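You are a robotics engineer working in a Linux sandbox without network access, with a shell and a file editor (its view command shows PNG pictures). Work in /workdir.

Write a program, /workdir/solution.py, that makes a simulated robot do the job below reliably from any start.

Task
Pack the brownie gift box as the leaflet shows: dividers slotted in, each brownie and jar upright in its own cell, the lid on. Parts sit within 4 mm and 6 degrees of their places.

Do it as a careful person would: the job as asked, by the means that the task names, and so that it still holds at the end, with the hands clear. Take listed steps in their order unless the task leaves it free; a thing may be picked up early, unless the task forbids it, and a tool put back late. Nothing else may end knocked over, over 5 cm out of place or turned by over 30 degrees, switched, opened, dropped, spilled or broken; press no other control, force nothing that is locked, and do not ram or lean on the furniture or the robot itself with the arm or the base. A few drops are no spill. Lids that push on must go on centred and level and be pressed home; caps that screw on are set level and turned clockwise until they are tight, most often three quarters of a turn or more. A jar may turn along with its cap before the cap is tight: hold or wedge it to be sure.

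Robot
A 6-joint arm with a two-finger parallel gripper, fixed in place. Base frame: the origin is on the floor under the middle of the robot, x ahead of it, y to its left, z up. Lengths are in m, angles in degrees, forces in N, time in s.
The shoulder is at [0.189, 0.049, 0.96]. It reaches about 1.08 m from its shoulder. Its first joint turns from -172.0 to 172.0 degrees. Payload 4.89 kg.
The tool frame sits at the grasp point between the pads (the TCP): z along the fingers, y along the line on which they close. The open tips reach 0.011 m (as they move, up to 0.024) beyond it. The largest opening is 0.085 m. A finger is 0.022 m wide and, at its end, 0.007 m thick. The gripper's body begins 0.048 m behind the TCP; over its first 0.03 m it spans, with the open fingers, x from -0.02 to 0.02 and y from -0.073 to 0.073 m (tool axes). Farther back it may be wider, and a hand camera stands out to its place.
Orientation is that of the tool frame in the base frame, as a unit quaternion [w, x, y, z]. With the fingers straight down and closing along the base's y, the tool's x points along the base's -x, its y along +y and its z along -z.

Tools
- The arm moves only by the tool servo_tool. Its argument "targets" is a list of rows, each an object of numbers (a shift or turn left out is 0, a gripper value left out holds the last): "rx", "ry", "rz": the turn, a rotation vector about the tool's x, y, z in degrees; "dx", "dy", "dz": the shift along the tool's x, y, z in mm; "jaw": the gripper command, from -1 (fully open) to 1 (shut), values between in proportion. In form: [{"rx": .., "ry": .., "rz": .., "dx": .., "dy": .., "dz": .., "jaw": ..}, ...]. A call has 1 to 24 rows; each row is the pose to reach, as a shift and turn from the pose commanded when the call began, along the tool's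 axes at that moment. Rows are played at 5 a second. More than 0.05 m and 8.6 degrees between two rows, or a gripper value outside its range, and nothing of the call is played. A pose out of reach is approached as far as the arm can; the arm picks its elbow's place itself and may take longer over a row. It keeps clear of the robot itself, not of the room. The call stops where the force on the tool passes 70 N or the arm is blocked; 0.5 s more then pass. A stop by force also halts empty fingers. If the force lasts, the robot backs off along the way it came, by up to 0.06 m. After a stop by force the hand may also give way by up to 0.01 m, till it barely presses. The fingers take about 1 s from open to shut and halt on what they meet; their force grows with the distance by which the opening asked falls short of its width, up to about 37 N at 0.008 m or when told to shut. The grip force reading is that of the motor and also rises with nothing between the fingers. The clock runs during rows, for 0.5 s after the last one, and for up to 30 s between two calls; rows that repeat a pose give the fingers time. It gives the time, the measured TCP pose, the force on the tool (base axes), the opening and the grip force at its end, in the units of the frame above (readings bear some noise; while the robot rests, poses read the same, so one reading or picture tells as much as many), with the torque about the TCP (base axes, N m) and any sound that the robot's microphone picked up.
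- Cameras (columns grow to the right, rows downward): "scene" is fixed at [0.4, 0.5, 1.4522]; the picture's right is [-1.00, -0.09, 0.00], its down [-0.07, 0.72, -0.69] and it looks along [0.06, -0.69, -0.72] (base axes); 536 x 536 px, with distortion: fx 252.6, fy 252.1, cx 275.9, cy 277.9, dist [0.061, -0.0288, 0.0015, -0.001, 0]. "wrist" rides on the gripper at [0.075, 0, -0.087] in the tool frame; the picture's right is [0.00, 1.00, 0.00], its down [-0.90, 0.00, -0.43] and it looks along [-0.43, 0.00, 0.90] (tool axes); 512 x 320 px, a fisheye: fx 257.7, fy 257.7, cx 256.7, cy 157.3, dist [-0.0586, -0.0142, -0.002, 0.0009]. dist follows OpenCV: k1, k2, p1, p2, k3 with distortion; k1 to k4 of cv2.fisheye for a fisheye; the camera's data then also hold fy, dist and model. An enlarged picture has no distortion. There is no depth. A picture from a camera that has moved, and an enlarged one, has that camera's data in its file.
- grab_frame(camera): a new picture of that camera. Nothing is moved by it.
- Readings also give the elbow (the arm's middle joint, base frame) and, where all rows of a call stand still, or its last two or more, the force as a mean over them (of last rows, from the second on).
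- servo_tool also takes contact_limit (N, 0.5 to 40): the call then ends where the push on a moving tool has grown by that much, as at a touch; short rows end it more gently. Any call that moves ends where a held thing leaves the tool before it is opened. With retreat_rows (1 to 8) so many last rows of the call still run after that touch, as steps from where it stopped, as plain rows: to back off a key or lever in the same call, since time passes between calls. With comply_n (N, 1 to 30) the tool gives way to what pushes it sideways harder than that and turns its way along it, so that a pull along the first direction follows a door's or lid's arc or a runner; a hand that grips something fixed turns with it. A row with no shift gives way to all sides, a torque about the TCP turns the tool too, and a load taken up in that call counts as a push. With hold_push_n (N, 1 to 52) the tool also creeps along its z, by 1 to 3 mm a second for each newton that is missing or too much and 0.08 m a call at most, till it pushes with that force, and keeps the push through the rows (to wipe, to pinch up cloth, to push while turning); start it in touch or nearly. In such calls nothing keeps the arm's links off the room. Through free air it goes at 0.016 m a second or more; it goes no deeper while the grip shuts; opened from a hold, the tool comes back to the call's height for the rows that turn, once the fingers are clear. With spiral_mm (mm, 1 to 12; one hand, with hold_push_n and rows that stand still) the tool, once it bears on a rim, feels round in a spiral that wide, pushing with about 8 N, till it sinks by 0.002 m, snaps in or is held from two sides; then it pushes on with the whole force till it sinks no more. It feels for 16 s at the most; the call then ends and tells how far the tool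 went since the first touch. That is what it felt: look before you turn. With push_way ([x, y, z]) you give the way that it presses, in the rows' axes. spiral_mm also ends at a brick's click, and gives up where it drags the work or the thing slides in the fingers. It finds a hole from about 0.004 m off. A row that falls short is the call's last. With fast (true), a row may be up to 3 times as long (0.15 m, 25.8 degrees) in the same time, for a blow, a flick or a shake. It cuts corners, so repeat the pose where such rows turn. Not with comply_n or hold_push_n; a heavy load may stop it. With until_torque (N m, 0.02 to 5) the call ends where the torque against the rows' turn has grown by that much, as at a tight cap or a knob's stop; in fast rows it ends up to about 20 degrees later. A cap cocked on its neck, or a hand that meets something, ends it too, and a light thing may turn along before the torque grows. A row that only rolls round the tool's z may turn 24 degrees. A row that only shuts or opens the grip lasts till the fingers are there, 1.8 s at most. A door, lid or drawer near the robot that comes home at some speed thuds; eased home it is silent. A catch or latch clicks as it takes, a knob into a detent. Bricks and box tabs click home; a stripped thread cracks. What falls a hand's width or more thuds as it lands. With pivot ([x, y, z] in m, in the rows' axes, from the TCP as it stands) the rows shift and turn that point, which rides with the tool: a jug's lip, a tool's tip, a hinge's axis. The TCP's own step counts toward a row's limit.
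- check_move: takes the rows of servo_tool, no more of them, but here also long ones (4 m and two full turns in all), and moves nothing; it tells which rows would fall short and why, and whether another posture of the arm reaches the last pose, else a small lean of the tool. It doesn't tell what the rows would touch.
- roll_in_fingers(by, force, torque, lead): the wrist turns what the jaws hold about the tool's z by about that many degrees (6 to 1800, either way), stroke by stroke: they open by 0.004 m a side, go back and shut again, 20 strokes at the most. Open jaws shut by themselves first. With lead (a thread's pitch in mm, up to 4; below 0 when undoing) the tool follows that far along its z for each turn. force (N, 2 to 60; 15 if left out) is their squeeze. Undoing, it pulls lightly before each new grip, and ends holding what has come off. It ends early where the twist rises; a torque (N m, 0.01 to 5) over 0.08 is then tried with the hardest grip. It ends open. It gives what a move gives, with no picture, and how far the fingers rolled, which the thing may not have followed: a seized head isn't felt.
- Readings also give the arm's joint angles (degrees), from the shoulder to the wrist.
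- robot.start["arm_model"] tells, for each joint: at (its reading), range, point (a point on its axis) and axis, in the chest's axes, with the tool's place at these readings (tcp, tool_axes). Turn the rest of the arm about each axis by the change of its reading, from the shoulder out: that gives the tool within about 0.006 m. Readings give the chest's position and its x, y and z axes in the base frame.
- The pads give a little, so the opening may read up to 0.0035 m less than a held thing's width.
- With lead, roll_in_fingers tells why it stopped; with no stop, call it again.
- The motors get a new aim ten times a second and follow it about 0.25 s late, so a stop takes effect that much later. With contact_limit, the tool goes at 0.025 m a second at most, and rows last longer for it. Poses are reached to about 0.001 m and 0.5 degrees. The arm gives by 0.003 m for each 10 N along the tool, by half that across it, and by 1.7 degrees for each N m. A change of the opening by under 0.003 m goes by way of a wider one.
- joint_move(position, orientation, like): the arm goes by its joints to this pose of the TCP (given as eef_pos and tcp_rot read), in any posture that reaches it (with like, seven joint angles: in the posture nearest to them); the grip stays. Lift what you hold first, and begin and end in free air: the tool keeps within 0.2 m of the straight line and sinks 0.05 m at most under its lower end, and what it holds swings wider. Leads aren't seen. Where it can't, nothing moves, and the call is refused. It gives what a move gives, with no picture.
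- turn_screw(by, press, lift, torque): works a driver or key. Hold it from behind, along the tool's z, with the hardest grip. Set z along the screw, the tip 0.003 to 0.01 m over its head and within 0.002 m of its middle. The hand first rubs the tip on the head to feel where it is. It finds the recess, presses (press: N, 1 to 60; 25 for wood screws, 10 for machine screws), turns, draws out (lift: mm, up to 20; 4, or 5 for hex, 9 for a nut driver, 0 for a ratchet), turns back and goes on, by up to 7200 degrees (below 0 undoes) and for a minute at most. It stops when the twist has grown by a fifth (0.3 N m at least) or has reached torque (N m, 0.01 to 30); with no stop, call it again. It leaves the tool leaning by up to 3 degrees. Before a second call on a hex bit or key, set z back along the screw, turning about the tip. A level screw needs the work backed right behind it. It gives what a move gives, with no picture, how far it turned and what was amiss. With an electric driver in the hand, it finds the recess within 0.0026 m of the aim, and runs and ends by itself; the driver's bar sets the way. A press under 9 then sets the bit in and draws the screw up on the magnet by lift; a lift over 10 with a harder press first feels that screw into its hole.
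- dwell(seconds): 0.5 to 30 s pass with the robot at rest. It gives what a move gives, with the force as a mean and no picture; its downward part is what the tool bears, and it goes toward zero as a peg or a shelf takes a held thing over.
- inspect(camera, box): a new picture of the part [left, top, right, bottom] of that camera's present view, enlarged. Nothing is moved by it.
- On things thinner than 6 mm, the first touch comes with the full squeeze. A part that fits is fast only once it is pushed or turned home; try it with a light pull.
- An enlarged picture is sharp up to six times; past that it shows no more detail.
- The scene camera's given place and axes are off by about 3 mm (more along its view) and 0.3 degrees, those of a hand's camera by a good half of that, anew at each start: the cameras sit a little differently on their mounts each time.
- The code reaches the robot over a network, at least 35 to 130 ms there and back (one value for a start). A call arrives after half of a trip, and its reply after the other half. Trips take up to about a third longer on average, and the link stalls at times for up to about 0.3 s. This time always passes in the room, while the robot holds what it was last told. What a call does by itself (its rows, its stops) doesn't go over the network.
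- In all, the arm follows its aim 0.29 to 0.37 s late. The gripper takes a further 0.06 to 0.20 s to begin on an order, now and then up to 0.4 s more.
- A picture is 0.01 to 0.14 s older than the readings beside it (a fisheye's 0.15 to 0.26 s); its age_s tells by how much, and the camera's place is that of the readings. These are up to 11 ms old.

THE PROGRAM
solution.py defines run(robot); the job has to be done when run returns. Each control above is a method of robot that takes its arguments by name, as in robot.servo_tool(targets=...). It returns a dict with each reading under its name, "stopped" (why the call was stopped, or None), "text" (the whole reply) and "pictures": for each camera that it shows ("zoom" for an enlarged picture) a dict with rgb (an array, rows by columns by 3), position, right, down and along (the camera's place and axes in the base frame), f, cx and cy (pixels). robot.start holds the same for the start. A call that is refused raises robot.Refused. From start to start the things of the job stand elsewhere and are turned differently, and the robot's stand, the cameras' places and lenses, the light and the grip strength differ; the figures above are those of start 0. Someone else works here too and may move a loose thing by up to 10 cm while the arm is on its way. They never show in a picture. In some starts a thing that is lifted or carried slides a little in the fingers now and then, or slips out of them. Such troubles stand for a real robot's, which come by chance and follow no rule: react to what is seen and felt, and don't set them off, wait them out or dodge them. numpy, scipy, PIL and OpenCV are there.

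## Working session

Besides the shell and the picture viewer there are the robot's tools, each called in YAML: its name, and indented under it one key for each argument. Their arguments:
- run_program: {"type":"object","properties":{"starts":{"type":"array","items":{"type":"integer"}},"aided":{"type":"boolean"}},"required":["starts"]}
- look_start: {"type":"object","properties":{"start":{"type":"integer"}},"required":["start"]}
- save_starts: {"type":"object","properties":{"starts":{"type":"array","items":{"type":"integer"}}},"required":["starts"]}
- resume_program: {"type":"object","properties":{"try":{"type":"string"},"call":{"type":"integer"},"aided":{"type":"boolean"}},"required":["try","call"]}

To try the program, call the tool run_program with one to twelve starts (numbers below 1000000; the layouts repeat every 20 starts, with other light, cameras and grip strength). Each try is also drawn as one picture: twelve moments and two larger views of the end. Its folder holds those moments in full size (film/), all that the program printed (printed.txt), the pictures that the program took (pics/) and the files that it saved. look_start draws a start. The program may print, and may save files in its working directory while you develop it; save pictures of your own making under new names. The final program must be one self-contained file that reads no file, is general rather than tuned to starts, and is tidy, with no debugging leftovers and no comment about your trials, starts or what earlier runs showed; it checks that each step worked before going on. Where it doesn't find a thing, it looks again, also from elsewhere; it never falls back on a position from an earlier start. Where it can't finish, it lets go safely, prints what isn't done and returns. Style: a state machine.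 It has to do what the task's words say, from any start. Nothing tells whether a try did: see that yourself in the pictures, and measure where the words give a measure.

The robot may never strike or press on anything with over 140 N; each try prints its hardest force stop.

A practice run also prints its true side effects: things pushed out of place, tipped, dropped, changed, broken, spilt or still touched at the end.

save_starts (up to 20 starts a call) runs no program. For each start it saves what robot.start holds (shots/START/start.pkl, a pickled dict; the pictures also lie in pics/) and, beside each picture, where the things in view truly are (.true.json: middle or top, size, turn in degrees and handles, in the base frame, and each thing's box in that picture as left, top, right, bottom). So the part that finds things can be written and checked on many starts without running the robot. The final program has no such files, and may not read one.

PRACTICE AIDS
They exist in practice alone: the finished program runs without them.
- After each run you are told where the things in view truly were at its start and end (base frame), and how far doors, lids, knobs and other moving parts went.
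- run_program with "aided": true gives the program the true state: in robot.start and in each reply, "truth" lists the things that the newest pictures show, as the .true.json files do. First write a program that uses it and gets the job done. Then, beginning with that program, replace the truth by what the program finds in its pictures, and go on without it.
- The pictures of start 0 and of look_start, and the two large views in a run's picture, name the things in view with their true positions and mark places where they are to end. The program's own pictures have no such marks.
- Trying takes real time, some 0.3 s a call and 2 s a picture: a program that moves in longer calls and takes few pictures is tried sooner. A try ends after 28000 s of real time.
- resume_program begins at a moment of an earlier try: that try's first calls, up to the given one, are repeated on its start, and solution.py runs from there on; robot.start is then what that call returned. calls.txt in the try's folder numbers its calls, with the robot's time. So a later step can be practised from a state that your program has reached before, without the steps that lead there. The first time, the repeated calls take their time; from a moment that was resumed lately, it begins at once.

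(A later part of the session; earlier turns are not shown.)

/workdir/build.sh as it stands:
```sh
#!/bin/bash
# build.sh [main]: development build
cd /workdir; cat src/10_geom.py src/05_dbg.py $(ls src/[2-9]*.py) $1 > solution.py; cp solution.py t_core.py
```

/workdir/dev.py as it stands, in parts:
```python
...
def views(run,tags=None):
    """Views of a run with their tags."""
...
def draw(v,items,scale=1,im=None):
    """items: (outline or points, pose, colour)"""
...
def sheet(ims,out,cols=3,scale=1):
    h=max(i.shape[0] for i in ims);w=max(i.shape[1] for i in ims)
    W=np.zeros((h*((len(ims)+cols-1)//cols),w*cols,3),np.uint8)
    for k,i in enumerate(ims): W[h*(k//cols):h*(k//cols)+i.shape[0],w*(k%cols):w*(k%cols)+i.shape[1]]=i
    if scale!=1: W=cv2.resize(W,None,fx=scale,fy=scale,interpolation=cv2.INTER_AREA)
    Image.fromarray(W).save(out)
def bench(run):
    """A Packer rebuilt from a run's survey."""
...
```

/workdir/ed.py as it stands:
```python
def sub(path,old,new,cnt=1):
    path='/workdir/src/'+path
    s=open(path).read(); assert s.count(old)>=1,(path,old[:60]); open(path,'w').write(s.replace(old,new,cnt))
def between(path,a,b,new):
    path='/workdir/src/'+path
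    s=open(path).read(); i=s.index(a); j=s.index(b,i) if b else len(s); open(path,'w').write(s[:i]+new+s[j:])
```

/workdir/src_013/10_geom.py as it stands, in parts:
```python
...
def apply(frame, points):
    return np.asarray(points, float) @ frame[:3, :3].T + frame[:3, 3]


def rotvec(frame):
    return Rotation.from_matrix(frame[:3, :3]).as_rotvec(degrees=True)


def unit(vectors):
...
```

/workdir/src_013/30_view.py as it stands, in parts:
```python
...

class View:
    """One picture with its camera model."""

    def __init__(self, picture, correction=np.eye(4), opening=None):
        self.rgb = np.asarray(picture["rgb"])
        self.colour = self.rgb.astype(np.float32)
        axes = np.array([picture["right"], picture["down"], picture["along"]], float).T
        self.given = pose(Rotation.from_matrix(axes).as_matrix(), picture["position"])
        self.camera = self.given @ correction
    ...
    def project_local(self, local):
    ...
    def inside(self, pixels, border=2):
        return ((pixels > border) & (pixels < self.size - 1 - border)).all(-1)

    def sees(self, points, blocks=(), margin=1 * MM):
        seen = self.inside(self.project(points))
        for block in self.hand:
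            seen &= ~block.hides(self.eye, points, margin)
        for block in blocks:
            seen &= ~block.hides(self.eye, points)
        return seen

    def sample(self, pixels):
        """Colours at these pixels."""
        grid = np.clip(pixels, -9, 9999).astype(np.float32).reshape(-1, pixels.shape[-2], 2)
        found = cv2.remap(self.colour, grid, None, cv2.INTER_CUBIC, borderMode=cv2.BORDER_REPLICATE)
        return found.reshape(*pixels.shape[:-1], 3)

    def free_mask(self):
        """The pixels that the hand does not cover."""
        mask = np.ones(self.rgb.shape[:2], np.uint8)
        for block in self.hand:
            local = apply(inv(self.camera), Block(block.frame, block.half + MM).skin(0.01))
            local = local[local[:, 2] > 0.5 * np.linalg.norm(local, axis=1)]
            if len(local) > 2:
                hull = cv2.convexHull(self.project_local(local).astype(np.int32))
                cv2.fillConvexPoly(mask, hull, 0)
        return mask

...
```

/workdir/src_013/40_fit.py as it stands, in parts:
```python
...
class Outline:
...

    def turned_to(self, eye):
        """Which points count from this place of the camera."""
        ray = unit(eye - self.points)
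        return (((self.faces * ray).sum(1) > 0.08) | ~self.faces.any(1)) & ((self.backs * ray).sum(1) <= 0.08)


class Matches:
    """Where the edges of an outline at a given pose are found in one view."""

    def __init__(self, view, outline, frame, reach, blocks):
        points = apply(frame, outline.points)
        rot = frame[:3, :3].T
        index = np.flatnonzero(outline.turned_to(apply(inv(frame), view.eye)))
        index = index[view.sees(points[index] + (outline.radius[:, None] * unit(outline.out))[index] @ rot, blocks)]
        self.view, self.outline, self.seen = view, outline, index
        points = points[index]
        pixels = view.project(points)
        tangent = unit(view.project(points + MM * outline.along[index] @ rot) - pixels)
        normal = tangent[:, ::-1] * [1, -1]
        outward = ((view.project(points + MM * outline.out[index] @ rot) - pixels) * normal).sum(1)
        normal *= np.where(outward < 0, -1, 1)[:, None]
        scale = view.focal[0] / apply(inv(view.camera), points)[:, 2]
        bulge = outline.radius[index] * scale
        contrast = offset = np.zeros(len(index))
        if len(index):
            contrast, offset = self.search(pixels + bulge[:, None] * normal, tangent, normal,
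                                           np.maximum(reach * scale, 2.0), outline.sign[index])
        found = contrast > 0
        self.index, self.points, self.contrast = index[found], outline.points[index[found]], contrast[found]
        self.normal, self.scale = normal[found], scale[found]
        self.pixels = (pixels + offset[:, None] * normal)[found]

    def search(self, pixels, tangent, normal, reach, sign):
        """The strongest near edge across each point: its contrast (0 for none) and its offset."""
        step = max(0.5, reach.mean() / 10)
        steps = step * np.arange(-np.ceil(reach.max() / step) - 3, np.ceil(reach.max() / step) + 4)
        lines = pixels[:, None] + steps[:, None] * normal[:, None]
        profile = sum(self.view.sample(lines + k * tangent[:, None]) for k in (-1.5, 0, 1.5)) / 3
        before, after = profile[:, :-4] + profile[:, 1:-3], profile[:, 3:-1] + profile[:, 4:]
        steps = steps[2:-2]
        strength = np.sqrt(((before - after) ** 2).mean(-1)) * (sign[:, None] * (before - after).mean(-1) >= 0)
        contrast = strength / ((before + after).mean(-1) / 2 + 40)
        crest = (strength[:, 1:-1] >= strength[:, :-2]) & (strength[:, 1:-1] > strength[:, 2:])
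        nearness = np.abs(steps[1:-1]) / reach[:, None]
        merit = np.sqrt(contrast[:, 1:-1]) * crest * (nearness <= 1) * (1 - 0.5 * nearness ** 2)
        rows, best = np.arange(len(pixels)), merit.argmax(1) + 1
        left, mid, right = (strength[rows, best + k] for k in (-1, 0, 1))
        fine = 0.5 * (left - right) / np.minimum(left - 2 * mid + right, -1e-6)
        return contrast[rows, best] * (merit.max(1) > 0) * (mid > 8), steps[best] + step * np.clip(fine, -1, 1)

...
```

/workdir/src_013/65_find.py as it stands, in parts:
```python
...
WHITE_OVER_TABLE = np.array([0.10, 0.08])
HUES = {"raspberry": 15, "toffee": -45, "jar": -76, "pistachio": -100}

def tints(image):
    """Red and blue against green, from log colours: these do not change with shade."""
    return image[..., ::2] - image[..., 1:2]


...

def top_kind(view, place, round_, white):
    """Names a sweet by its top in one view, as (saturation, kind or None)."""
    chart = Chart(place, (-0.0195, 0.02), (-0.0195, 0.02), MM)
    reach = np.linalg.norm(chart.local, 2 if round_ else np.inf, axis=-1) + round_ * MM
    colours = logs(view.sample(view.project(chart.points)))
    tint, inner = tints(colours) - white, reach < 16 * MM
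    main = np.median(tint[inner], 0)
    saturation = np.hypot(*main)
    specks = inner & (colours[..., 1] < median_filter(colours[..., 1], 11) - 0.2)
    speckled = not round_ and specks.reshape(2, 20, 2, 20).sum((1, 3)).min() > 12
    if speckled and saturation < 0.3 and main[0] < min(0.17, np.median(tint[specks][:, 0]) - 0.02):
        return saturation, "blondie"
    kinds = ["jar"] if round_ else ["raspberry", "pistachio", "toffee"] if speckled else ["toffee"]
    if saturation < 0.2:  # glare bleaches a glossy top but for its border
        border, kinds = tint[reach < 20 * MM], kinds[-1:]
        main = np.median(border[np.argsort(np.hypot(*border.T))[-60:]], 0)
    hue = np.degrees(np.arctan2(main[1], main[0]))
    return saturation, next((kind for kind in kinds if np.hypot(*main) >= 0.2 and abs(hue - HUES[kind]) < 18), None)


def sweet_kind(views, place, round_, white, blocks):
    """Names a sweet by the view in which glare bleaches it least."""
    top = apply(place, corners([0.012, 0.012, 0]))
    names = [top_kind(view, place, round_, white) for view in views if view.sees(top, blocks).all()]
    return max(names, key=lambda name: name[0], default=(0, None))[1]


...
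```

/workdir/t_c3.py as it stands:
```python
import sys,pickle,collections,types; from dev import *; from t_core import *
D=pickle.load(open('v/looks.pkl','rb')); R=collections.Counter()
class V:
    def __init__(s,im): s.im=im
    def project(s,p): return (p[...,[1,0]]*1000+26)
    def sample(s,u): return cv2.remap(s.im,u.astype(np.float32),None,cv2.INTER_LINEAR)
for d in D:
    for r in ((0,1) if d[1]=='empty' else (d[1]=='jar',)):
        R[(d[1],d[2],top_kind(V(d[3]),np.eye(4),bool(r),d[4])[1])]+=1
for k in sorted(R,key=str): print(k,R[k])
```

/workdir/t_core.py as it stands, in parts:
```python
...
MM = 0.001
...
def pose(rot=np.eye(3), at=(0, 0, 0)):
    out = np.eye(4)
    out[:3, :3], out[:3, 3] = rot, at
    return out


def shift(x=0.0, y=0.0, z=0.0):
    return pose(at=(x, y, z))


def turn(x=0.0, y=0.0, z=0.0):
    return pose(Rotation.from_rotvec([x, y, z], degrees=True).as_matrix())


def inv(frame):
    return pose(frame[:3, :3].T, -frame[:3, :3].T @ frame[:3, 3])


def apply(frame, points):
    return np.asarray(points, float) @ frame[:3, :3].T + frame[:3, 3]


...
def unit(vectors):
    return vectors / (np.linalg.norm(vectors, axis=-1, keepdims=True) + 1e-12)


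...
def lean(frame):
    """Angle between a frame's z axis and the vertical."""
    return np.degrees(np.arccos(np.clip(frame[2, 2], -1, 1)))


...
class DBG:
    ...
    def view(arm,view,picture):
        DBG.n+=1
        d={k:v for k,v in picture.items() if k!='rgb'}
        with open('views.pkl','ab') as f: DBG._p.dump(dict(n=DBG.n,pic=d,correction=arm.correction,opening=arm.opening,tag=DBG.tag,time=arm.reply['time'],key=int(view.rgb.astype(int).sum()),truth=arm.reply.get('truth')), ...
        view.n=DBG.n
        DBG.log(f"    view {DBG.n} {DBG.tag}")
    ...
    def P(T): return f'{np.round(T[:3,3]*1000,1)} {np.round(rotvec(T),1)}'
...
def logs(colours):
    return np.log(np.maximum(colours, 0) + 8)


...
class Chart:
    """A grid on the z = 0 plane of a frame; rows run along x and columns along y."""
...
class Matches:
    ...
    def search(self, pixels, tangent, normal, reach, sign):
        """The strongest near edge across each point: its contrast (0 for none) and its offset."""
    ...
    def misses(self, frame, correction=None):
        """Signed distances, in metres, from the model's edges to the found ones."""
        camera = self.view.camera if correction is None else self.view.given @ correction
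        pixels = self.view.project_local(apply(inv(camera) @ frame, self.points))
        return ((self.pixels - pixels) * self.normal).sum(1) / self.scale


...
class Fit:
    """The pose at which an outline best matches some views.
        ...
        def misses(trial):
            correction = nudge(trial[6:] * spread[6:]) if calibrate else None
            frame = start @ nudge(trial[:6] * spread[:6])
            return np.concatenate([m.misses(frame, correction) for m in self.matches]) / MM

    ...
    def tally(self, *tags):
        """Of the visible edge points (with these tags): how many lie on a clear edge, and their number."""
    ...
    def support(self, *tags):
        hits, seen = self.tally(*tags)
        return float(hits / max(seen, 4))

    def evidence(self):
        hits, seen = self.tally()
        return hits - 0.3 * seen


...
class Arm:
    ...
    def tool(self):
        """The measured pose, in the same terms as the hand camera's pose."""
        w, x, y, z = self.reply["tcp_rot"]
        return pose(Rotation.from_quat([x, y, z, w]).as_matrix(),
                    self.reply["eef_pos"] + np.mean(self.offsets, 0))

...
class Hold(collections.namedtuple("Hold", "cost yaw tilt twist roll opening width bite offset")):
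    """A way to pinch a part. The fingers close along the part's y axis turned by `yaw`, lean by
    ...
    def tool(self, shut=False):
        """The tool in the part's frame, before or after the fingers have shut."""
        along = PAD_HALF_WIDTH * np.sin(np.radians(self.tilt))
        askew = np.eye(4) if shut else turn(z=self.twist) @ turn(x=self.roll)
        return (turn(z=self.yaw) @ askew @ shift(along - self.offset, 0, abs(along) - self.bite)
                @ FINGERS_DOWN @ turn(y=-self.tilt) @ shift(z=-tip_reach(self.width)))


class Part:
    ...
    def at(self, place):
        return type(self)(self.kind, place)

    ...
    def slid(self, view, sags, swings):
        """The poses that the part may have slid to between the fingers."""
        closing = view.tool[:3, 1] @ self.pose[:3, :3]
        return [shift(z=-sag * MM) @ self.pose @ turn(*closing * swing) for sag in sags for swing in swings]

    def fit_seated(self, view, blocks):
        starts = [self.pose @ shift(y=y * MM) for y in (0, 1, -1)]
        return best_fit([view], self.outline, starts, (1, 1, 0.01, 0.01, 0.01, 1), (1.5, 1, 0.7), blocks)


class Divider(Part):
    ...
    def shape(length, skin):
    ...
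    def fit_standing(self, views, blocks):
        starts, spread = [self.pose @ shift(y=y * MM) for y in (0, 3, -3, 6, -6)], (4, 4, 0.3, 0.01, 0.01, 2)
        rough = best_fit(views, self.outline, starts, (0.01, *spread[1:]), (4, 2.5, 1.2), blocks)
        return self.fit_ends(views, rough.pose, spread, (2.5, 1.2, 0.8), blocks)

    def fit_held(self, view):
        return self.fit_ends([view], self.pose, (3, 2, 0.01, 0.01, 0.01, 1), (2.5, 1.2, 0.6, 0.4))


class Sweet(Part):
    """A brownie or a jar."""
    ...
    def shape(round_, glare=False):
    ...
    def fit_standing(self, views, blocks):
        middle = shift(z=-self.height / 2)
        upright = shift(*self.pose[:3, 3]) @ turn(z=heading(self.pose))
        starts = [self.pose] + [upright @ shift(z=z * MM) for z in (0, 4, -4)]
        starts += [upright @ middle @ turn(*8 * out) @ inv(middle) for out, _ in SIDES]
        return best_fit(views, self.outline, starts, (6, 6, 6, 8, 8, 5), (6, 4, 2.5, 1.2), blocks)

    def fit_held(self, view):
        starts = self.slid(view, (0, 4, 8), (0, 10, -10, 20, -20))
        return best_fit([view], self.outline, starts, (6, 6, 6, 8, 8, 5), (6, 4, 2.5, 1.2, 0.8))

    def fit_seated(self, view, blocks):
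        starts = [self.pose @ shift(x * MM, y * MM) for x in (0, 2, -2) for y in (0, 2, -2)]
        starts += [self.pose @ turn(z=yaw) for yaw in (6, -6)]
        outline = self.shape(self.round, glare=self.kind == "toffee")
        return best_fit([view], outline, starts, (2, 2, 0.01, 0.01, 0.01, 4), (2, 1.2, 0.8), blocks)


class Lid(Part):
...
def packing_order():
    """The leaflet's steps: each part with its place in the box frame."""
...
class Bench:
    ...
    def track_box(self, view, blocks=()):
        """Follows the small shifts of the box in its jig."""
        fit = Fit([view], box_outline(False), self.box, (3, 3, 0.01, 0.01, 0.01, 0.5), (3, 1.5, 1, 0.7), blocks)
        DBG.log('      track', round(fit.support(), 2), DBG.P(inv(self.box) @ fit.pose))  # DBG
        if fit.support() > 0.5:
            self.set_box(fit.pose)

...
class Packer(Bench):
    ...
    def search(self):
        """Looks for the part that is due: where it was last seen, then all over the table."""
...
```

```bash
cd /workdir && python3 - <<'EOF'
from ed import *
between('65_find.py','def top_kind(','def sweet_kind(','''def top_kind(view, place, round_, white):
    """Names a sweet by its top in one view, as (saturation, kind or None).
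    Glare bleaches a glossy top but for its border, so the hue is taken from the richest colours."""
    chart = Chart(place, (-0.01975, 0.02), (-0.01975, 0.02), MM / 2)
    colours, local = (cv2.resize(grid, (40, 40), interpolation=cv2.INTER_AREA)
                      for grid in (logs(view.sample(view.project(chart.points))), chart.local))
    reach = np.linalg.norm(local, 2 if round_ else np.inf, axis=-1) + round_ * MM
    tint, inner = tints(colours) - white, reach < 16 * MM
    saturation = np.hypot(*np.median(tint[inner], 0))
    richest = np.median(sorted(tint[reach < 20 * MM], key=np.linalg.norm)[-60:], 0)
    hue, kinds = np.degrees(np.arctan2(richest[1], richest[0])), ["jar"]
    if not round_:
        relief = (colours - median_filter(colours, (9, 9, 1)))[inner]
        sector = (np.arctan2(local[..., 1], local[..., 0])[inner] // (np.pi / 4)).astype(int) % 8
        if (np.bincount(sector, np.abs(relief).max(1) > 0.08) > 3).sum() < 7:
            return saturation, None
        dark_topping = np.percentile(relief[:, 1], 4) < -0.3
        if dark_topping and saturation < 0.22 and np.hypot(*richest) < 0.6 and hue < -20:
            return saturation, "blondie"
        kinds = ["raspberry", "pistachio", "toffee"]
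    return saturation, next((kind for kind in kinds if np.hypot(*richest) > 0.35 and abs(hue - HUES[kind]) < 20), None)


''')
sub('65_find.py','HUES = {"raspberry": 15, "toffee": -45, "jar": -76, "pistachio": -100}','HUES = {"raspberry": 10, "toffee": -55, "jar": -77, "pistachio": -100}')
EOF
./build.sh; sed -i 's/p\[...,\[1,0\]\]\*1000+26/p[...,[1,0]]*2000+51.5/' t_c3.py; python3 t_c3.py
```

```text
('blondie', 'box', 'blondie') 11
('blondie', 'sv', 'blondie') 14
('empty', 'box', 'jar') 6
('empty', 'box', 'toffee') 1
('empty', 'box', None) 115
('empty', 'rack', 'jar') 161
('empty', 'rack', 'toffee') 7
('empty', 'rack', None) 188
('jar', 'box', 'jar') 20
('jar', 'sv', 'jar') 30
('pistachio', 'box', 'pistachio') 15
('pistachio', 'sv', 'pistachio') 31
('raspberry', 'box', 'raspberry') 11
('raspberry', 'box', None) 1
('raspberry', 'sv', 'raspberry') 27
('toffee', 'box', 'toffee') 39
('toffee', 'sv', 'toffee') 55
```

```bash
cd /workdir && cat > t_i.py <<'EOF'
import sys,glob,re,time; from dev import *; from t_core import *
DBG.log=lambda *a:None
def cases():
    for run in sorted(glob.glob('runs/013*')):
        log=open(run+'/log.txt').read().split('\n'); L={}
        for i,l in enumerate(log):
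            if l.startswith('grasp'):
                m=re.search(r'plan (\w+) ([\d.]+) \((.*)\)',log[i+1])
                if m: hold=Hold(*eval(m.group(3)))
            if l.startswith('align') and l.split()[1] not in('long','short','lid'): L[int(log[i+1].split()[1])]=(l.split()[1],hold)
        for v in views(run,list(L)):
            kind,hold=L[v.n]; yield run[-2:],v,hold,Sweet(kind,v.tool@inv(hold.tool(True)))
def err(a,b,round_):
    e=inv(a)@b; return np.linalg.norm(apply(e,(0,0,-.03))-(0,0,-.03))*1000, lean(e)
if __name__=='__main__':
    rng=np.random.default_rng(1); bad=0;n=0; ims=[]; t0=time.time(); sup=[]
    for s,v,hold,p in cases():
        ref=p.fit_held(v)
        if s=='41' and v.n in (75,76):
            ims.append(draw(v,[(p.outline,ref.pose,(0,255,255))],1)); print(v.n,DBG.P(inv(p.pose)@ref.pose),ref.support())
            q=p.at(v.tool@inv(hold.tool())); f=q.fit_held(v); ims.append(draw(v,[(p.outline,f.pose,(0,255,255))],1)); print(v.n,DBG.P(inv(p.pose)@f.pose),f.support()); continue
        for k in range(2):
            d=v.tool@shift(rng.normal(0,3)*MM,rng.normal(0,.5)*MM,-rng.uniform(0,8)*MM)@turn(rng.normal(0,3),rng.uniform(-20,20),rng.normal(0,3))@inv(v.tool)
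            f=p.at(d@ref.pose).fit_held(v); e=err(ref.pose,f.pose,p.round); n+=1
            if e[0]>1.5: bad+=1; print(s,v.n,p.kind,hold.tilt,'ref %.2f got %.2f'%(ref.support(),f.support()),np.round(e,1))
        sup.append(ref.support())
    print(bad,n,time.time()-t0,np.percentile(sup,[0,5,25,50])); sheet(ims,'v/a.png',4,.75)
EOF
python3 t_i.py
```

```text
41 39 toffee 0.0 ref 1.00 got 0.67 [ 4.1 12.5]
75 [-0.3 -2.3 -7.2] [-14.   -0.4   0.1] 0.8047257975528115
75 [-0.7 -2.3 -6.8] [-14.   -5.8  -0.4] 0.7431068922344007
76 [-0.6 -1.7 -6.9] [-32.6  -7.7  -2.8] 0.7312291119549725
76 [-1.6 -1.  -2. ] [  1.2 -14.1  -0.8] 0.9452391815185547
42 29 jar 0.0 ref 0.78 got 0.64 [ 7.7 17.2]
42 81 blondie 0.0 ref 0.92 got 0.88 [1.6 0.6]
44 59 toffee 0.0 ref 0.97 got 0.66 [ 3.9 11.4]
45 34 jar 0.0 ref 0.83 got 0.79 [4. 1.]
45 76 blondie 0.0 ref 0.93 got 0.53 [13. 10.]
47 83 blondie 0.0 ref 0.93 got 0.67 [20.4 29. ]
58 36 jar 0.0 ref 0.90 got 0.86 [2.7 0.6]
58 36 jar 0.0 ref 0.90 got 0.54 [9.3 2.3]
58 52 toffee 20.0 ref 0.96 got 0.81 [3.8 1.9]
58 52 toffee 20.0 ref 0.96 got 0.66 [10.5  8.9]
58 88 blondie 0.0 ref 0.93 got 0.48 [14.2  6.7]
12 138 59.24502658843994 [0.76570975 0.81632736 0.90633411 0.96578425]
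```

View /workdir/v/a.png

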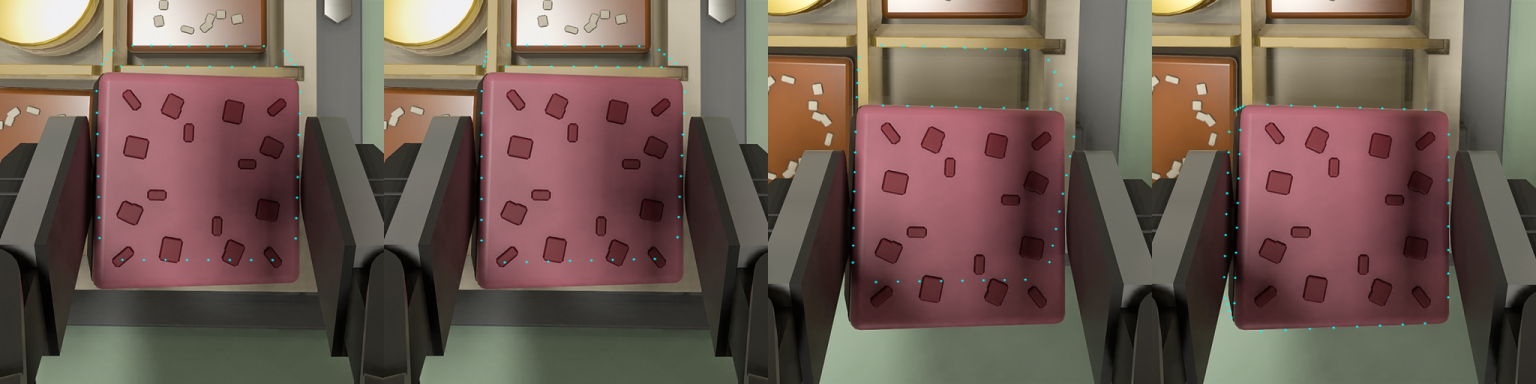

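```bash
cd /workdir && cat > t_i2.py <<'EOF'
from t_i import *
import pickle
def fit_held(self, view, swings=(0,15,-15,30,-30), slides=range(-12,13,4)):
    closing=view.tool[:3,1]; across=unit(np.cross(closing,self.pose[:3,3]-view.eye)); mid=shift(*self.pose[:3,3])
    starts=[shift(*across*s*MM)@mid@turn(*closing*a)@inv(mid)@self.pose for s in slides for a in swings]
    return [Fit([view],self.outline,s,(6,6,6,8,8,5),(4,2.5,1.2,.8)) for s in starts]
rng=np.random.default_rng(1); R=[]; t0=time.time()
for s,v,hold,p in cases():
    p0=p.at(v.tool@inv(hold.tool())) if hold.roll else p
    ref=p0.fit_held(v)
    if s=='41' and v.n==75: ref=max(fit_held(p0,v),key=Fit.support)
    d=v.tool@shift(rng.normal(0,3)*MM,rng.normal(0,.5)*MM,-rng.uniform(0,8)*MM)@turn(rng.normal(0,3),rng.uniform(-20,20),rng.normal(0,3))@inv(v.tool)
    F=fit_held(p.at(d@ref.pose),v)
    R.append((s,v.n,p.kind,hold.tilt,ref.support(),[(err(ref.pose,f.pose,p.round)[0],f.support(),f.evidence(),f.support('top','seam'),f.tally()[1]) for f in F]))
pickle.dump(R,open('v/held.pkl','wb')); print(time.time()-t0)
for r in R:
    a=np.array(r[5]); good=a[a[:,0]<1.5]; bad=a[a[:,0]>3]
    b=a[a[:,1].argmax()]
    if not len(good) or (len(bad) and good[:,1].max()-bad[:,1].max()<.1) or b[0]>1.5: print(*r[:4],'ref %.2f'%r[4],len(good),good[good[:,1].argmax()].round(2) if len(good) else '',bad[bad[:,1].argmax()].round(2),b[0].round(1))
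EOF
python3 t_i2.py
```

```text
62.85785222053528
41 29 jar 0.0 ref 0.83 0  [16.2   0.71  5.78  0.71 14.  ] 16.2
41 55 toffee 30.0 ref 1.00 0  [ 7.84  0.76 15.79  0.72 34.  ] 7.8
41 71 raspberry 0.0 ref 0.99 0  [ 8.26  0.84 17.75  0.89 33.  ] 8.3
41 75 raspberry -30.0 ref 1.00 0  [ 4.68  0.85 11.64  0.85 21.  ] 4.7
41 76 raspberry -30.0 ref 0.95 0  [ 4.29  1.   10.43  1.   15.  ] 4.3
42 29 jar 0.0 ref 0.78 1 [ 0.11  0.77 18.51  0.91 39.  ] [11.69  0.89  7.13  0.89 12.  ] 11.7
42 77 raspberry -20.0 ref 0.96 1 [ 0.21  0.88 14.47  0.84 25.  ] [ 7.72  0.87 10.76  0.87 19.  ] 0.2
42 85 blondie 0.0 ref 0.90 3 [ 0.07  0.87 16.97  0.89 30.  ] [21.87  0.87 10.2   0.75 18.  ] 21.9
44 35 jar 0.0 ref 0.81 1 [ 0.19  0.79 19.08  1.   39.  ] [13.13  0.84  7.58  0.84 14.  ] 13.1
44 85 blondie 0.0 ref 0.93 0  [ 4.28  0.77 15.19  0.92 32.  ] 4.3
44 89 blondie 0.0 ref 0.89 0  [11.49  0.88 11.56  0.77 20.  ] 11.5
45 30 jar 0.0 ref 0.82 3 [ 0.54  0.78 18.58  0.92 39.  ] [ 8.44  0.82  7.28  0.82 14.  ] 8.4
45 34 jar 0.0 ref 0.83 1 [ 0.05  0.8  20.11  0.9  40.  ] [ 9.16  0.89  7.72  0.89 13.  ] 9.2
45 76 blondie 0.0 ref 0.93 0  [15.08  0.69  5.82  0.69 15.  ] 15.1
47 31 jar 0.0 ref 0.85 2 [ 0.23  0.79 18.98  0.99 39.  ] [11.51  0.97  8.77  0.97 13.  ] 11.5
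47 47 toffee 0.0 ref 0.97 5 [ 0.02  0.97 22.76  0.94 34.  ] [ 3.    0.9  12.53  0.9  21.  ] 0.0
47 83 blondie 0.0 ref 0.93 0  [13.89  0.74  7.02  0.74 16.  ] 2.1
47 89 blondie 0.0 ref 0.90 1 [ 1.21  0.8  15.59  0.99 31.  ] [19.51  0.85  8.23  0.85 15.  ] 19.5
58 30 jar 0.0 ref 0.77 0  [10.26  0.8   7.92  0.74 16.  ] 10.3
58 36 jar 0.0 ref 0.90 0  [12.1   0.99  8.31  0.99 12.  ] 12.1
58 72 pistachio 0.0 ref 0.96 1 [ 1.1   0.54  8.16  0.19 34.  ] [ 4.09  0.85 18.64  0.88 34.  ] 4.1
58 84 raspberry 0.0 ref 1.00 0  [10.98  0.87 18.71  0.87 33.  ] 11.0
```

```bash
cd /workdir && cat > t_i3.py <<'EOF'
from t_i import *
ims=[]
for s,v,hold,p in cases():
    if (s,v.n) not in (('41',71),('58',84),('44',85),('58',36)): continue
    ref=p.fit_held(v); ims.append(draw(v,[(p.outline,ref.pose,(0,255,255))],1))
    closing=v.tool[:3,1]; across=unit(np.cross(closing,ref.pose[:3,3]-v.eye)); mid=shift(*ref.pose[:3,3])
    print(s,v.n)
    for a in (0,4,8,-4,-8):
        print(a,[round(err(ref.pose,Fit([v],p.outline,shift(*across*d*MM)@mid@turn(*closing*a)@inv(mid)@ref.pose,(6,6,6,8,8,5),(4,2.5,1.2,.8)).pose,0)[0],1) for d in (-4,-2,-1,0,1,2,4)])
sheet(ims,'v/a.png',4,.75)
EOF
python3 t_i3.py | sed 's/np.float64//g'
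```

```text
41 71
0 [(6.4), (0.0), (0.0), (0.0), (0.0), (0.0), (0.0)]
4 [(6.7), (0.0), (0.0), (0.0), (0.0), (0.0), (7.9)]
8 [(6.9), (0.0), (0.0), (0.0), (0.0), (3.3), (7.9)]
-4 [(5.4), (0.0), (0.0), (0.0), (0.0), (0.0), (0.0)]
-8 [(5.5), (5.4), (0.0), (4.3), (0.0), (0.0), (0.3)]
44 85
0 [(3.7), (0.0), (0.0), (0.0), (0.0), (0.0), (5.9)]
4 [(0.0), (0.0), (0.0), (0.0), (0.0), (0.0), (4.8)]
8 [(0.0), (0.0), (0.0), (0.0), (0.0), (4.8), (6.5)]
-4 [(5.3), (0.0), (0.0), (0.0), (0.0), (0.0), (0.3)]
-8 [(5.3), (5.4), (4.2), (0.0), (0.0), (0.0), (0.3)]
58 36
0 [(8.5), (3.0), (3.0), (3.0), (3.0), (1.8), (1.9)]
4 [(3.1), (3.0), (3.0), (2.6), (1.9), (0.1), (7.5)]
8 [(2.8), (3.0), (2.9), (1.9), (2.1), (3.7), (8.4)]
-4 [(7.8), (10.1), (3.0), (3.0), (3.0), (3.0), (1.9)]
-8 [(8.1), (10.6), (10.5), (3.0), (3.0), (3.0), (3.0)]
58 84
0 [(6.7), (0.0), (0.0), (0.0), (0.0), (0.0), (0.0)]
4 [(6.5), (0.0), (0.0), (0.0), (0.0), (0.0), (7.6)]
8 [(5.5), (0.0), (0.0), (0.0), (0.0), (2.3), (7.6)]
-4 [(6.3), (6.8), (0.0), (0.0), (0.0), (0.0), (0.4)]
-8 [(6.3), (6.3), (6.3), (0.0), (0.0), (0.0), (0.4)]
```

View /workdir/v/a.png

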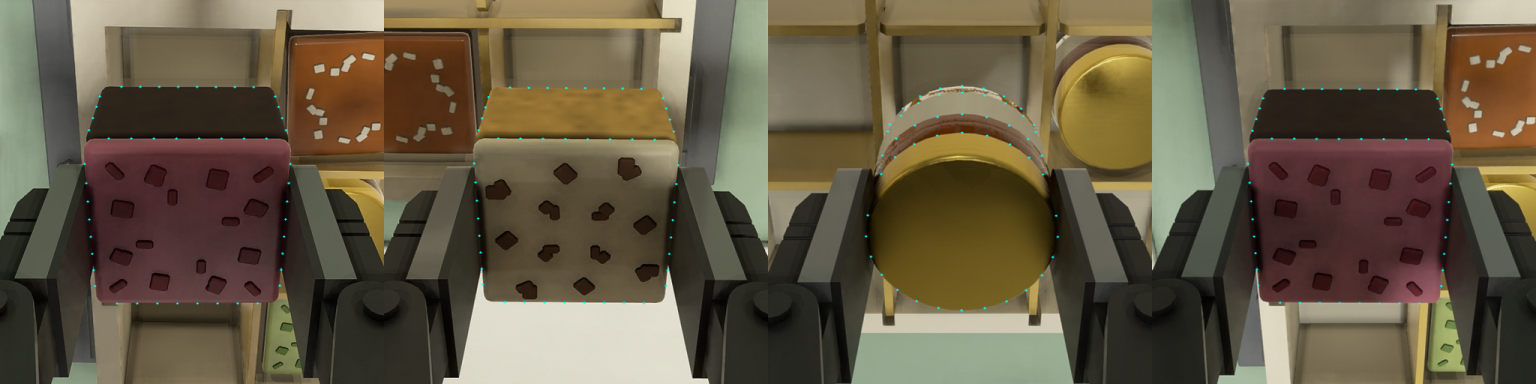

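```bash
cd /workdir && python3 - <<'EOF'
from ed import *
sub('10_geom.py','''    return np.asarray(points, float) @ frame[:3, :3].T + frame[:3, 3]
''','''    return np.asarray(points, float) @ frame[:3, :3].T + frame[:3, 3]


def about(point, motion):
    """The motion with its turn taken about this point."""
    return shift(*point) @ motion @ shift(*-np.asarray(point))
''')
between('40_fit.py','    def turned_to(self, eye):','    def search(self','''    def turned_to(self, eye):
        """Which points count from this place of the camera."""
        ray = unit(eye - self.points)
        return (((self.faces * ray).sum(-1) > 0.08) | ~self.faces.any(1)) & ((self.backs * ray).sum(-1) <= 0.08)

    def trace(self, view, frames):
        """For one pose or a stack of them: the points' pixels, the outward normals there, pixels
        to the metre, and which points count."""
        local = inv(view.camera) @ frames
        rot, at = np.swapaxes(local[..., :3, :3], -1, -2), local[..., None, :3, 3]
        points = self.points @ rot + at
        pixels = view.project_local(points)
        normal = unit(view.project_local(points + MM * self.along @ rot) - pixels)[..., ::-1] * [1, -1]
        outward = ((view.project_local(points + MM * self.out @ rot) - pixels) * normal).sum(-1, keepdims=True)
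        eye = -at @ local[..., :3, :3]
        return pixels, np.where(outward < 0, -normal, normal), view.focal[0] / points[..., 2], self.turned_to(eye)

    def scan(self, view, frames, width):
        """A quick score for each of many poses: how well the outline lies on edges, give or take `width`."""
        pixels, normal, scale, counted = self.trace(view, np.array(frames))
        soft = cv2.GaussianBlur(view.colour, (0, 0), 0.5 * width * np.median(scale))
        inner, outer = (lookup(soft, pixels + ((self.radius + step) * scale)[..., None] * normal)
                        for step in (-width, width))
        contrast = np.sqrt(np.square(inner - outer).mean(-1)) / ((inner + outer).mean(-1) / 2 + 20)
        counted &= view.inside(pixels) & (lookup(view.free_mask(), pixels) > 0)
        return (counted * (np.tanh(contrast / 0.2) * (self.sign * (inner - outer).mean(-1) >= 0) - 0.5)).sum(1)


class Matches:
    """Where the edges of an outline at a given pose are found in one view."""

    def __init__(self, view, outline, frame, reach, blocks):
        pixels, normal, scale, counted = outline.trace(view, frame)
        surface = apply(frame, outline.points + outline.radius[:, None] * unit(outline.out))
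        index = np.flatnonzero(counted)[view.sees(surface[counted], blocks)]
        self.view, self.outline, self.seen = view, outline, index
        pixels, normal, scale = pixels[index], normal[index], scale[index]
        contrast = offset = np.zeros(len(index))
        if len(index):
            contrast, offset = self.search(pixels + (outline.radius[index] * scale)[:, None] * normal, normal,
                                           np.maximum(reach * scale, 2.0), outline.sign[index])
        found = contrast > 0
        self.index, self.points, self.contrast = index[found], outline.points[index[found]], contrast[found]
        self.normal, self.scale = normal[found], scale[found]
        self.pixels = (pixels + offset[:, None] * normal)[found]

''')
sub('40_fit.py','def search(self, pixels, tangent, normal, reach, sign):','def search(self, pixels, normal, reach, sign):')
sub('40_fit.py','''        lines = pixels[:, None] + steps[:, None] * normal[:, None]
''','''        lines, tangent = pixels[:, None] + steps[:, None] * normal[:, None], normal[:, ::-1] * [1, -1]
''')
between('30_view.py','''    def sample(self, pixels):''','    def free_mask','''    def sample(self, pixels):
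        """Colours at these pixels."""
        return lookup(self.colour, pixels, cv2.INTER_CUBIC)

''')
sub('30_view.py','''class View:''','''def lookup(image, pixels, blend=cv2.INTER_NEAREST):
    grid = np.clip(pixels, -9, 9999).astype(np.float32).reshape(-1, pixels.shape[-2], 2)
    found = cv2.remap(image, grid, None, blend, borderMode=cv2.BORDER_REPLICATE)
    return found.reshape(*pixels.shape[:-1], *image.shape[2:])


class View:''')
sub('30_view.py','''        grid = np.clip(pixels, -9, 9999).astype(np.float32)
        valid = cv2.remap(self.free_mask(), grid, None, cv2.INTER_NEAREST) > 0
        valid &= self.inside(pixels)
''','''        valid = (lookup(self.free_mask(), pixels) > 0) & self.inside(pixels)
''')
EOF
./build.sh; cat > t_i2.py <<'EOF'
from t_i import *
import pickle
def fit_held(self, view,K=12):
    local=inv(view.tool)@self.pose; mid=apply(local,(0,0,-self.height/2))
    sw=np.array([about(mid,turn(y=a))@local for a in range(-40,41,4)])
    sl=np.array([view.tool@shift(x*MM,0,z*MM) for x in np.arange(-10,10.1,1.25) for z in np.arange(-6,15,2)])
    frames=(sl[:,None]@sw).reshape(-1,4,4)
    sc=self.outline.scan(view,frames,1*MM)
    return [Fit([view],self.outline,s,(4,4,4,6,6,5),(2.5,1.5,1,.8)) for s in frames[np.argsort(-sc)[:K]]]
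rng=np.random.default_rng(1); R=[]; t0=time.time()
for s,v,hold,p in cases():
    p0=p.at(v.tool@inv(hold.tool())) if hold.roll else p
    ref=p0.fit_held(v)
    if s=='41' and v.n==75: ref=max(fit_held(p0,v),key=Fit.support)
    d=v.tool@shift(rng.normal(0,3)*MM,rng.normal(0,.5)*MM,-rng.uniform(0,8)*MM)@turn(rng.normal(0,3),rng.uniform(-20,20),rng.normal(0,3))@inv(v.tool)
    F=fit_held(p.at(d@ref.pose),v)
    R.append((s,v.n,p.kind,hold.tilt,ref.support(),[(err(ref.pose,f.pose,p.round)[0],f.support(),f.tally()[0]-.5*f.tally()[1],f.support('top','seam'),f.tally()[1]) for f in F]))
pickle.dump(R,open('v/held.pkl','wb')); print(time.time()-t0)
for r in R:
    a=np.array(r[5]); good=a[a[:,0]<1.5]; bad=a[a[:,0]>3]
    b=a[a[:,2].argmax()]
    if not len(good) or (len(bad) and good[:,2].max()-bad[:,2].max()<2) or b[0]>1.5: print(*r[:4],'ref %.2f'%r[4],len(good),good[good[:,2].argmax()].round(2) if len(good) else '',b.round(2))
EOF
python3 t_i2.py
```

```text
78.61797380447388
41 29 jar 0.0 ref 0.83 0  [11.09  0.63  5.2   0.06 40.  ]
41 55 toffee 30.0 ref 1.00 0  [12.46  0.55  2.2   0.44 43.  ]
41 61 pistachio 0.0 ref 0.99 5 [ 0.51  0.96 15.75  0.93 34.  ] [ 0.51  0.96 15.75  0.93 34.  ]
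41 75 raspberry -30.0 ref 0.78 2 [ 0.36  0.74  6.29  0.71 26.  ] [ 0.36  0.74  6.29  0.71 26.  ]
41 76 raspberry -30.0 ref 0.95 4 [ 1.    0.98  9.09  0.98 19.  ] [17.62  0.77  9.69  0.77 36.  ]
42 55 toffee 10.0 ref 0.87 7 [ 0.59  0.85 12.7   0.74 36.  ] [ 0.59  0.85 12.7   0.74 36.  ]
42 77 raspberry -20.0 ref 0.96 2 [ 0.17  0.91 10.22  0.88 25.  ] [ 3.94  0.89 14.04  0.81 36.  ]
42 81 blondie 0.0 ref 0.92 4 [ 0.02  0.92 12.53  0.98 30.  ] [ 0.02  0.92 12.53  0.98 30.  ]
44 35 jar 0.0 ref 0.81 0  [18.7   0.71  4.94  0.63 24.  ]
44 71 pistachio -20.0 ref 1.00 0  [23.58  0.68  6.05  0.67 34.  ]
44 85 blondie 0.0 ref 0.93 0  [ 4.45  0.81  9.86  0.98 32.  ]
44 89 blondie 0.0 ref 0.89 0  [ 3.3   0.69  6.13  0.92 32.  ]
45 34 jar 0.0 ref 0.83 3 [ 0.09  0.83 13.12  0.9  40.  ] [ 0.09  0.83 13.12  0.9  40.  ]
45 42 toffee 0.0 ref 1.00 0  [14.83  0.82 10.18  0.86 32.  ]
45 76 blondie 0.0 ref 0.93 0  [18.16  0.69  3.05  0.69 16.  ]
47 51 toffee 0.0 ref 1.00 9 [ 0.57  0.97 15.48  0.94 33.  ] [ 1.61  1.   16.47  1.   33.  ]
47 75 raspberry 0.0 ref 0.93 0  [ 1.93  0.9  11.97  1.   30.  ]
47 83 blondie 0.0 ref 0.93 0  [ 7.13  0.8   9.9   0.77 33.  ]
47 89 blondie 0.0 ref 0.90 0  [20.01  0.9   6.05  0.9  15.  ]
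58 36 jar 0.0 ref 0.90 0  [ 2.21  0.83 13.34  0.92 40.  ]
```

```bash
cd /workdir && cat > t_i2.py <<'EOF'
from t_i import *
import pickle
def ev(f): h,s=f.tally(); return h-.5*s
def fit_scan(self, view,width=1*MM):
    local=inv(view.tool)@self.pose; mid=apply(local,(0,0,-self.height/2))
    sl=np.array([view.tool@shift(x*MM,0,z*MM) for x in np.arange(-10,10.1,1.25) for z in np.arange(-6,15,2)])
    frames=np.array([sl@about(mid,turn(y=a))@local for a in range(-36,37,4)])
    sc=self.outline.scan(view,frames.reshape(-1,4,4),width).reshape(frames.shape[:2])
    return [Fit([view],self.outline,row[s.argmax()],(4,4,4,6,6,5),(3,2,1.2,.8)) for row,s in zip(frames,sc)]
def fit_old(self,view):
    return [Fit([view],self.outline,s,(6,6,6,8,8,5),(6,4,2.5,1.2,.8)) for s in self.slid(view,(0,4,8),(0,10,-10,20,-20))]
rng=np.random.default_rng(2); T=collections.Counter()
for s,v,hold,p in cases():
    if hold.roll: continue
    ref=max(fit_old(p,v)+fit_scan(p,v),key=ev); e0=err(p.fit_held(v).pose,ref.pose,0)[0]
    if e0>1: print('ref differs',s,v.n,p.kind,round(e0,1),round(ref.support(),2),DBG.P(inv(p.pose)@ref.pose))
    d=v.tool@shift(rng.normal(0,3)*MM,rng.normal(0,.5)*MM,-rng.uniform(0,10)*MM)@turn(rng.normal(0,1),rng.uniform(-20,20),rng.normal(0,1))@inv(v.tool)
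    q=p.at(d@ref.pose)
    for name,F in (('old',fit_old(q,v)),('scan',fit_scan(q,v))):
        f=max(F,key=ev); e=err(ref.pose,f.pose,0)[0]
        if e>1.5: T[name]+=1; print(name,s,v.n,p.kind,hold.tilt,'ref %.2f got %.2f err %.1f'%(ref.support(),f.support(),e))
print(T)
EOF
python3 t_i2.py
```

```text
scan 41 29 jar 0.0 ref 0.83 got 0.79 err 15.7
scan 42 29 jar 0.0 ref 0.78 got 0.63 err 13.0
old 42 45 toffee 0.0 ref 0.97 got 0.76 err 2.0
old 42 73 raspberry 0.0 ref 1.00 got 0.54 err 13.7
old 45 34 jar 0.0 ref 0.83 got 0.79 err 3.9
scan 45 34 jar 0.0 ref 0.83 got 0.79 err 4.0
scan 47 67 pistachio 0.0 ref 0.98 got 0.88 err 3.8
scan 47 79 raspberry 0.0 ref 0.98 got 0.81 err 1.6
old 58 36 jar 0.0 ref 0.90 got 0.81 err 3.0
scan 58 36 jar 0.0 ref 0.90 got 0.86 err 3.2
old 58 52 toffee 20.0 ref 0.96 got 0.89 err 3.6
scan 58 52 toffee 20.0 ref 0.96 got 0.88 err 3.3
scan 58 72 pistachio 0.0 ref 0.96 got 0.84 err 4.3
Counter({'scan': 8, 'old': 5})
```

```bash
cd /workdir && cat > t_i2.py <<'EOF'
from t_i import *
import pickle
def ev(f): h,s=f.tally(); return h-.5*s
def fit_old(self,view):
    return [Fit([view],self.outline,s,(6,6,6,8,8,5),(6,4,2.5,1.2,.8)) for s in self.slid(view,(0,4,8),(0,10,-10,20,-20))]
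def fit_two(self,view):
    f=max(fit_old(self,view),key=ev)
    for _ in range(2):
        closing=view.tool[:3,1]; across=unit(np.cross(closing,f.pose[:3,3]-view.eye))
        starts=[shift(*across*d*MM)@about(f.pose[:3,3],turn(*closing*a))@f.pose for d in (0,3,-3) for a in (0,5,-5,12,-12)]
        g=max([Fit([view],self.outline,s,(6,6,6,8,8,5),(3,2,1.2,.8)) for s in starts],key=ev)
        if ev(g)<ev(f)+.3: break
        f=g
    return [f]
rng=np.random.default_rng(2); T=collections.Counter()
for s,v,hold,p in cases():
    ref=max(fit_two(p,v)+fit_two(p.at(v.tool@inv(hold.tool())),v),key=ev); e0=err(p.fit_held(v).pose,ref.pose,0)[0]
    if e0>1: print('ref differs',s,v.n,p.kind,round(e0,1),round(ref.support(),2),DBG.P(inv(p.pose)@ref.pose))
    for k in range(2):
      d=v.tool@shift(rng.normal(0,3)*MM,rng.normal(0,.5)*MM,-rng.uniform(0,10)*MM)@turn(rng.normal(0,1),rng.uniform(-20,20),rng.normal(0,1))@inv(v.tool)
      q=p.at(d@ref.pose)
      for name,F in (('two',fit_two(q,v)),):
        f=max(F,key=ev); e=err(ref.pose,f.pose,0)[0]
        if e>1.5: T[name]+=1; print(name,s,v.n,p.kind,hold.tilt,'ref %.2f got %.2f err %.1f'%(ref.support(),f.support(),e))
print(T)
EOF
python3 t_i2.py
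```

```text
two 41 61 pistachio 0.0 ref 0.99 got 0.78 err 18.3
two 41 71 raspberry 0.0 ref 0.99 got 0.59 err 14.2
ref differs 41 76 raspberry 17.7 0.95 [-1.6 -1.  -2. ] [  1.2 -14.1  -0.8]
two 44 35 jar 0.0 ref 0.81 got 0.75 err 16.1
two 44 39 jar 30.0 ref 0.92 got 0.89 err 4.3
two 45 34 jar 0.0 ref 0.84 got 0.80 err 3.8
ref differs 47 51 toffee 1.5 1.0 [0.4 2.  1.5] [-0.3 -0.4  0.7]
two 47 51 toffee 0.0 ref 1.00 got 0.97 err 1.7
two 47 51 toffee 0.0 ref 1.00 got 0.97 err 1.5
two 58 36 jar 0.0 ref 0.90 got 0.82 err 3.0
two 58 36 jar 0.0 ref 0.90 got 0.86 err 2.9
two 58 52 toffee 20.0 ref 0.96 got 0.89 err 3.5
Counter({'two': 10})
```

```bash
cd /workdir && cat > t_l.py <<'EOF'
import glob; from dev import *; from t_core import *
DBG.log=lambda *a:None
ims=[]
for run in sorted(glob.glob('runs/013*'))[1:]:
    b=bench(run); 
    for v in [v for v in b.all if v.tag=='check'][-8:]:
        st=packing_order()[-1]; i=b.all.index(v)
        if all(w.tag=='check' for w in b.all[i:]):
            st=st.at(b.box@st.pose); f=st.fit_seated(v,()); f2=st.fit_standing([v],())
            print(run[-2:],v.n,round(f.support('top'),2),DBG.P(inv(st.pose)@f.pose),'|',round(f2.support('top'),2),DBG.P(inv(st.pose)@f2.pose))
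            if len(ims)<3 and f.support('top')<.6: ims.append(draw(v,[(st.outline,f.pose,(0,255,255))],1))
        else: b.track_box(v)
sheet(ims,'v/a.png',3)
EOF
python3 t_l.py
```

```text
42 90 0.72 [-0.2 -1.  -0. ] [-0. -0.  0.] | 0.69 [ 0.5 -0.9  1.2] [-0.2  0.1 -0. ]
44 94 0.48 [ 0.2 -0.6  0. ] [-0.  -0.  -0.1] | 0.79 [ 0.2 -1.   1.2] [-0.  -0.2 -0.1]
44 95 0.53 [ 0.6 -1.1  0. ] [-0.  -0.  -0.1] | 0.88 [ 1.3 -2.4  2.4] [-0.5 -0.2 -0.1]
45 85 0.5 [0.1 1.  0. ] [-0.   0.   0.1] | 0.7 [0.1 0.6 1.1] [-0.1  0.1  0.1]
45 86 0.62 [-0.1  0.7  0. ] [-0.   0.   0.2] | 0.78 [-0.6 -0.6  2.2] [-0.5 -0.1  0. ]
47 96 0.37 [-0.6  0.4  0. ] [-0.  0. -0.] | 0.71 [-0.7 -0.2  1.6] [-0.1  0.1 -0. ]
47 97 0.5 [-0.9 -0.4 -0. ] [-0. -0.  0.] | 0.78 [-1.6 -1.4  1.9] [-0.5 -0.1 -0. ]
58 97 0.4 [ 0.5  0.1 -0. ] [ 0.   0.  -0.1] | 0.71 [0.6 0.1 1.5] [-0.1 -0.1 -0.1]
58 98 0.51 [ 0.6 -0.6 -0. ] [ 0.  -0.  -0.1] | 0.78 [1.3 0.9 2.2] [ 0.4 -0.1 -0. ]
58 99 0.62 [ 0.7 -0.9  0. ] [ 0.  -0.  -0.3] | 0.82 [ 1.2 -1.7  1.5] [-0.4  0.  -0.1]
```

View /workdir/v/a.png

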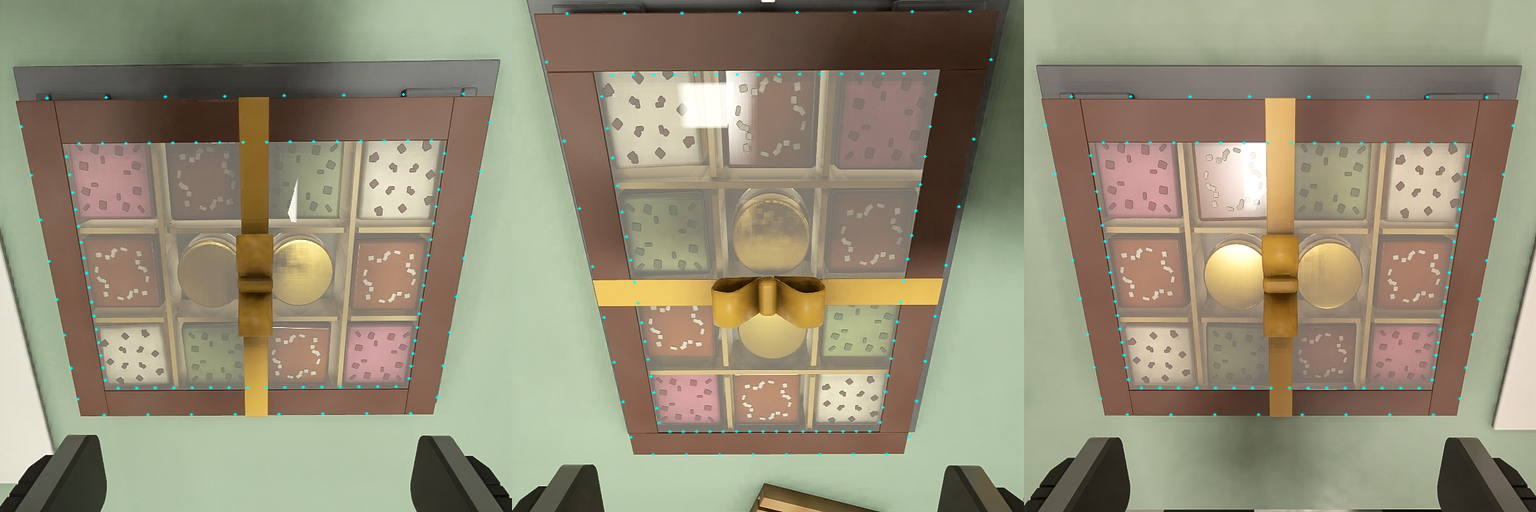

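```bash
cd /workdir && grep -h "remeasure lid" runs/013*/log.txt | cut -c1-120 | awk 'NR%3==0' | head -14; grep -h -A9 "^insert lid" runs/013*/log.txt | grep "insert True"; cat > t_l2.py <<'EOF'
import glob; from dev import *; from t_core import *
DBG.log=lambda *a:None
for run in sorted(glob.glob('runs/013*'))[1:]:
    b=bench(run); C=[v for v in b.all if v.tag=='check']
    tail=[v for v in C if all(w.tag=='check' for w in b.all[b.all.index(v):])]
    b.track_box([v for v in C if v not in tail][-1])
    st=packing_order()[-1]; st=st.at(b.box@st.pose)
    for v in tail:
        m=Matches(v,st.outline,st.pose,2*MM,()); d=m.misses(st.pose)/MM; p=m.points
        out=[]
        for name,h in (('outer',Lid.half),('win',Lid.half-Lid.border)):
            for ax in (0,1):
                out.append(sum(np.median(d[(np.abs(p[:,ax]-s*h[ax])<.5*MM)&(p[:,2]>-MM)]) for s in (1,-1))/2)
        print(run[-2:],v.n,np.round(out,2),'dist',round(v.eye[2]-st.pose[2,3],3))
EOF
python3 t_l2.py
```

```text
      remeasure lid 0.96 0.0 [-0.9 -0.6 -1.4] [-0.4  0.   0. ] z 0.0008 lean 0.2
      remeasure lid 0.96 0.0 [2.  0.5 0. ] [ 0.1 -0.  -0. ] z 0.0019 lean 0.3
      remeasure lid 0.76 0.0 [ 1.7  0.2 -0.3] [-0.5  1.1  0.1] z 0.002 lean 1.1
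      insert True [ 0.3 -0.6 -0.4] [-0.1 -0.1 -0.1] -0.4 [-3.5  0.5 16.7]
      insert True [-0.2  0.8  0.3] [-0.2 -0.1  0.1] 0.3 [-0.8  0.7  1.5]
      insert True [0.2 0.4 0.1] [ 0.3 -0.1 -0.1] 0.1 [-0.6 -1.1  1.6]
      insert True [-0.5  0.1 -0. ] [-0.6 -0.   0.1] 0.0 [0.7 0.5 0.2]
      insert True [ 0.6  0.2 -0.3] [ 0.1 -0.1 -0.3] -0.3 [-1.1 -0.1  1.8]
42 90 [-0.07 -0.08  0.6   0.44] dist 0.239
44 94 [-0.25  0.13  0.52  0.46] dist 0.239
44 95 [ 0.    0.26  0.57 -1.22] dist 0.226
45 85 [-0.15 -0.16  0.57  0.42] dist 0.239
45 86 [ 0.08 -0.25  0.71  0.54] dist 0.228
47 96 [-0.14  0.04  0.57  0.61] dist 0.24
47 97 [ 0.09 -0.15 -0.34  0.64] dist 0.226
58 97 [-0.2  -0.04  0.51  0.55] dist 0.241
58 98 [ 0.11  0.06 -0.47  0.71] dist 0.226
58 99 [0.67  nan 0.49 0.5 ] dist 0.205
numpy/_core/fromnumeric.py:3860: RuntimeWarning: Mean of empty slice.
  return _methods._mean(a, axis=axis, dtype=dtype,
numpy/_core/_methods.py:144: RuntimeWarning: invalid value encountered in scalar divide
  ret = ret.dtype.type(ret / rcount)
```

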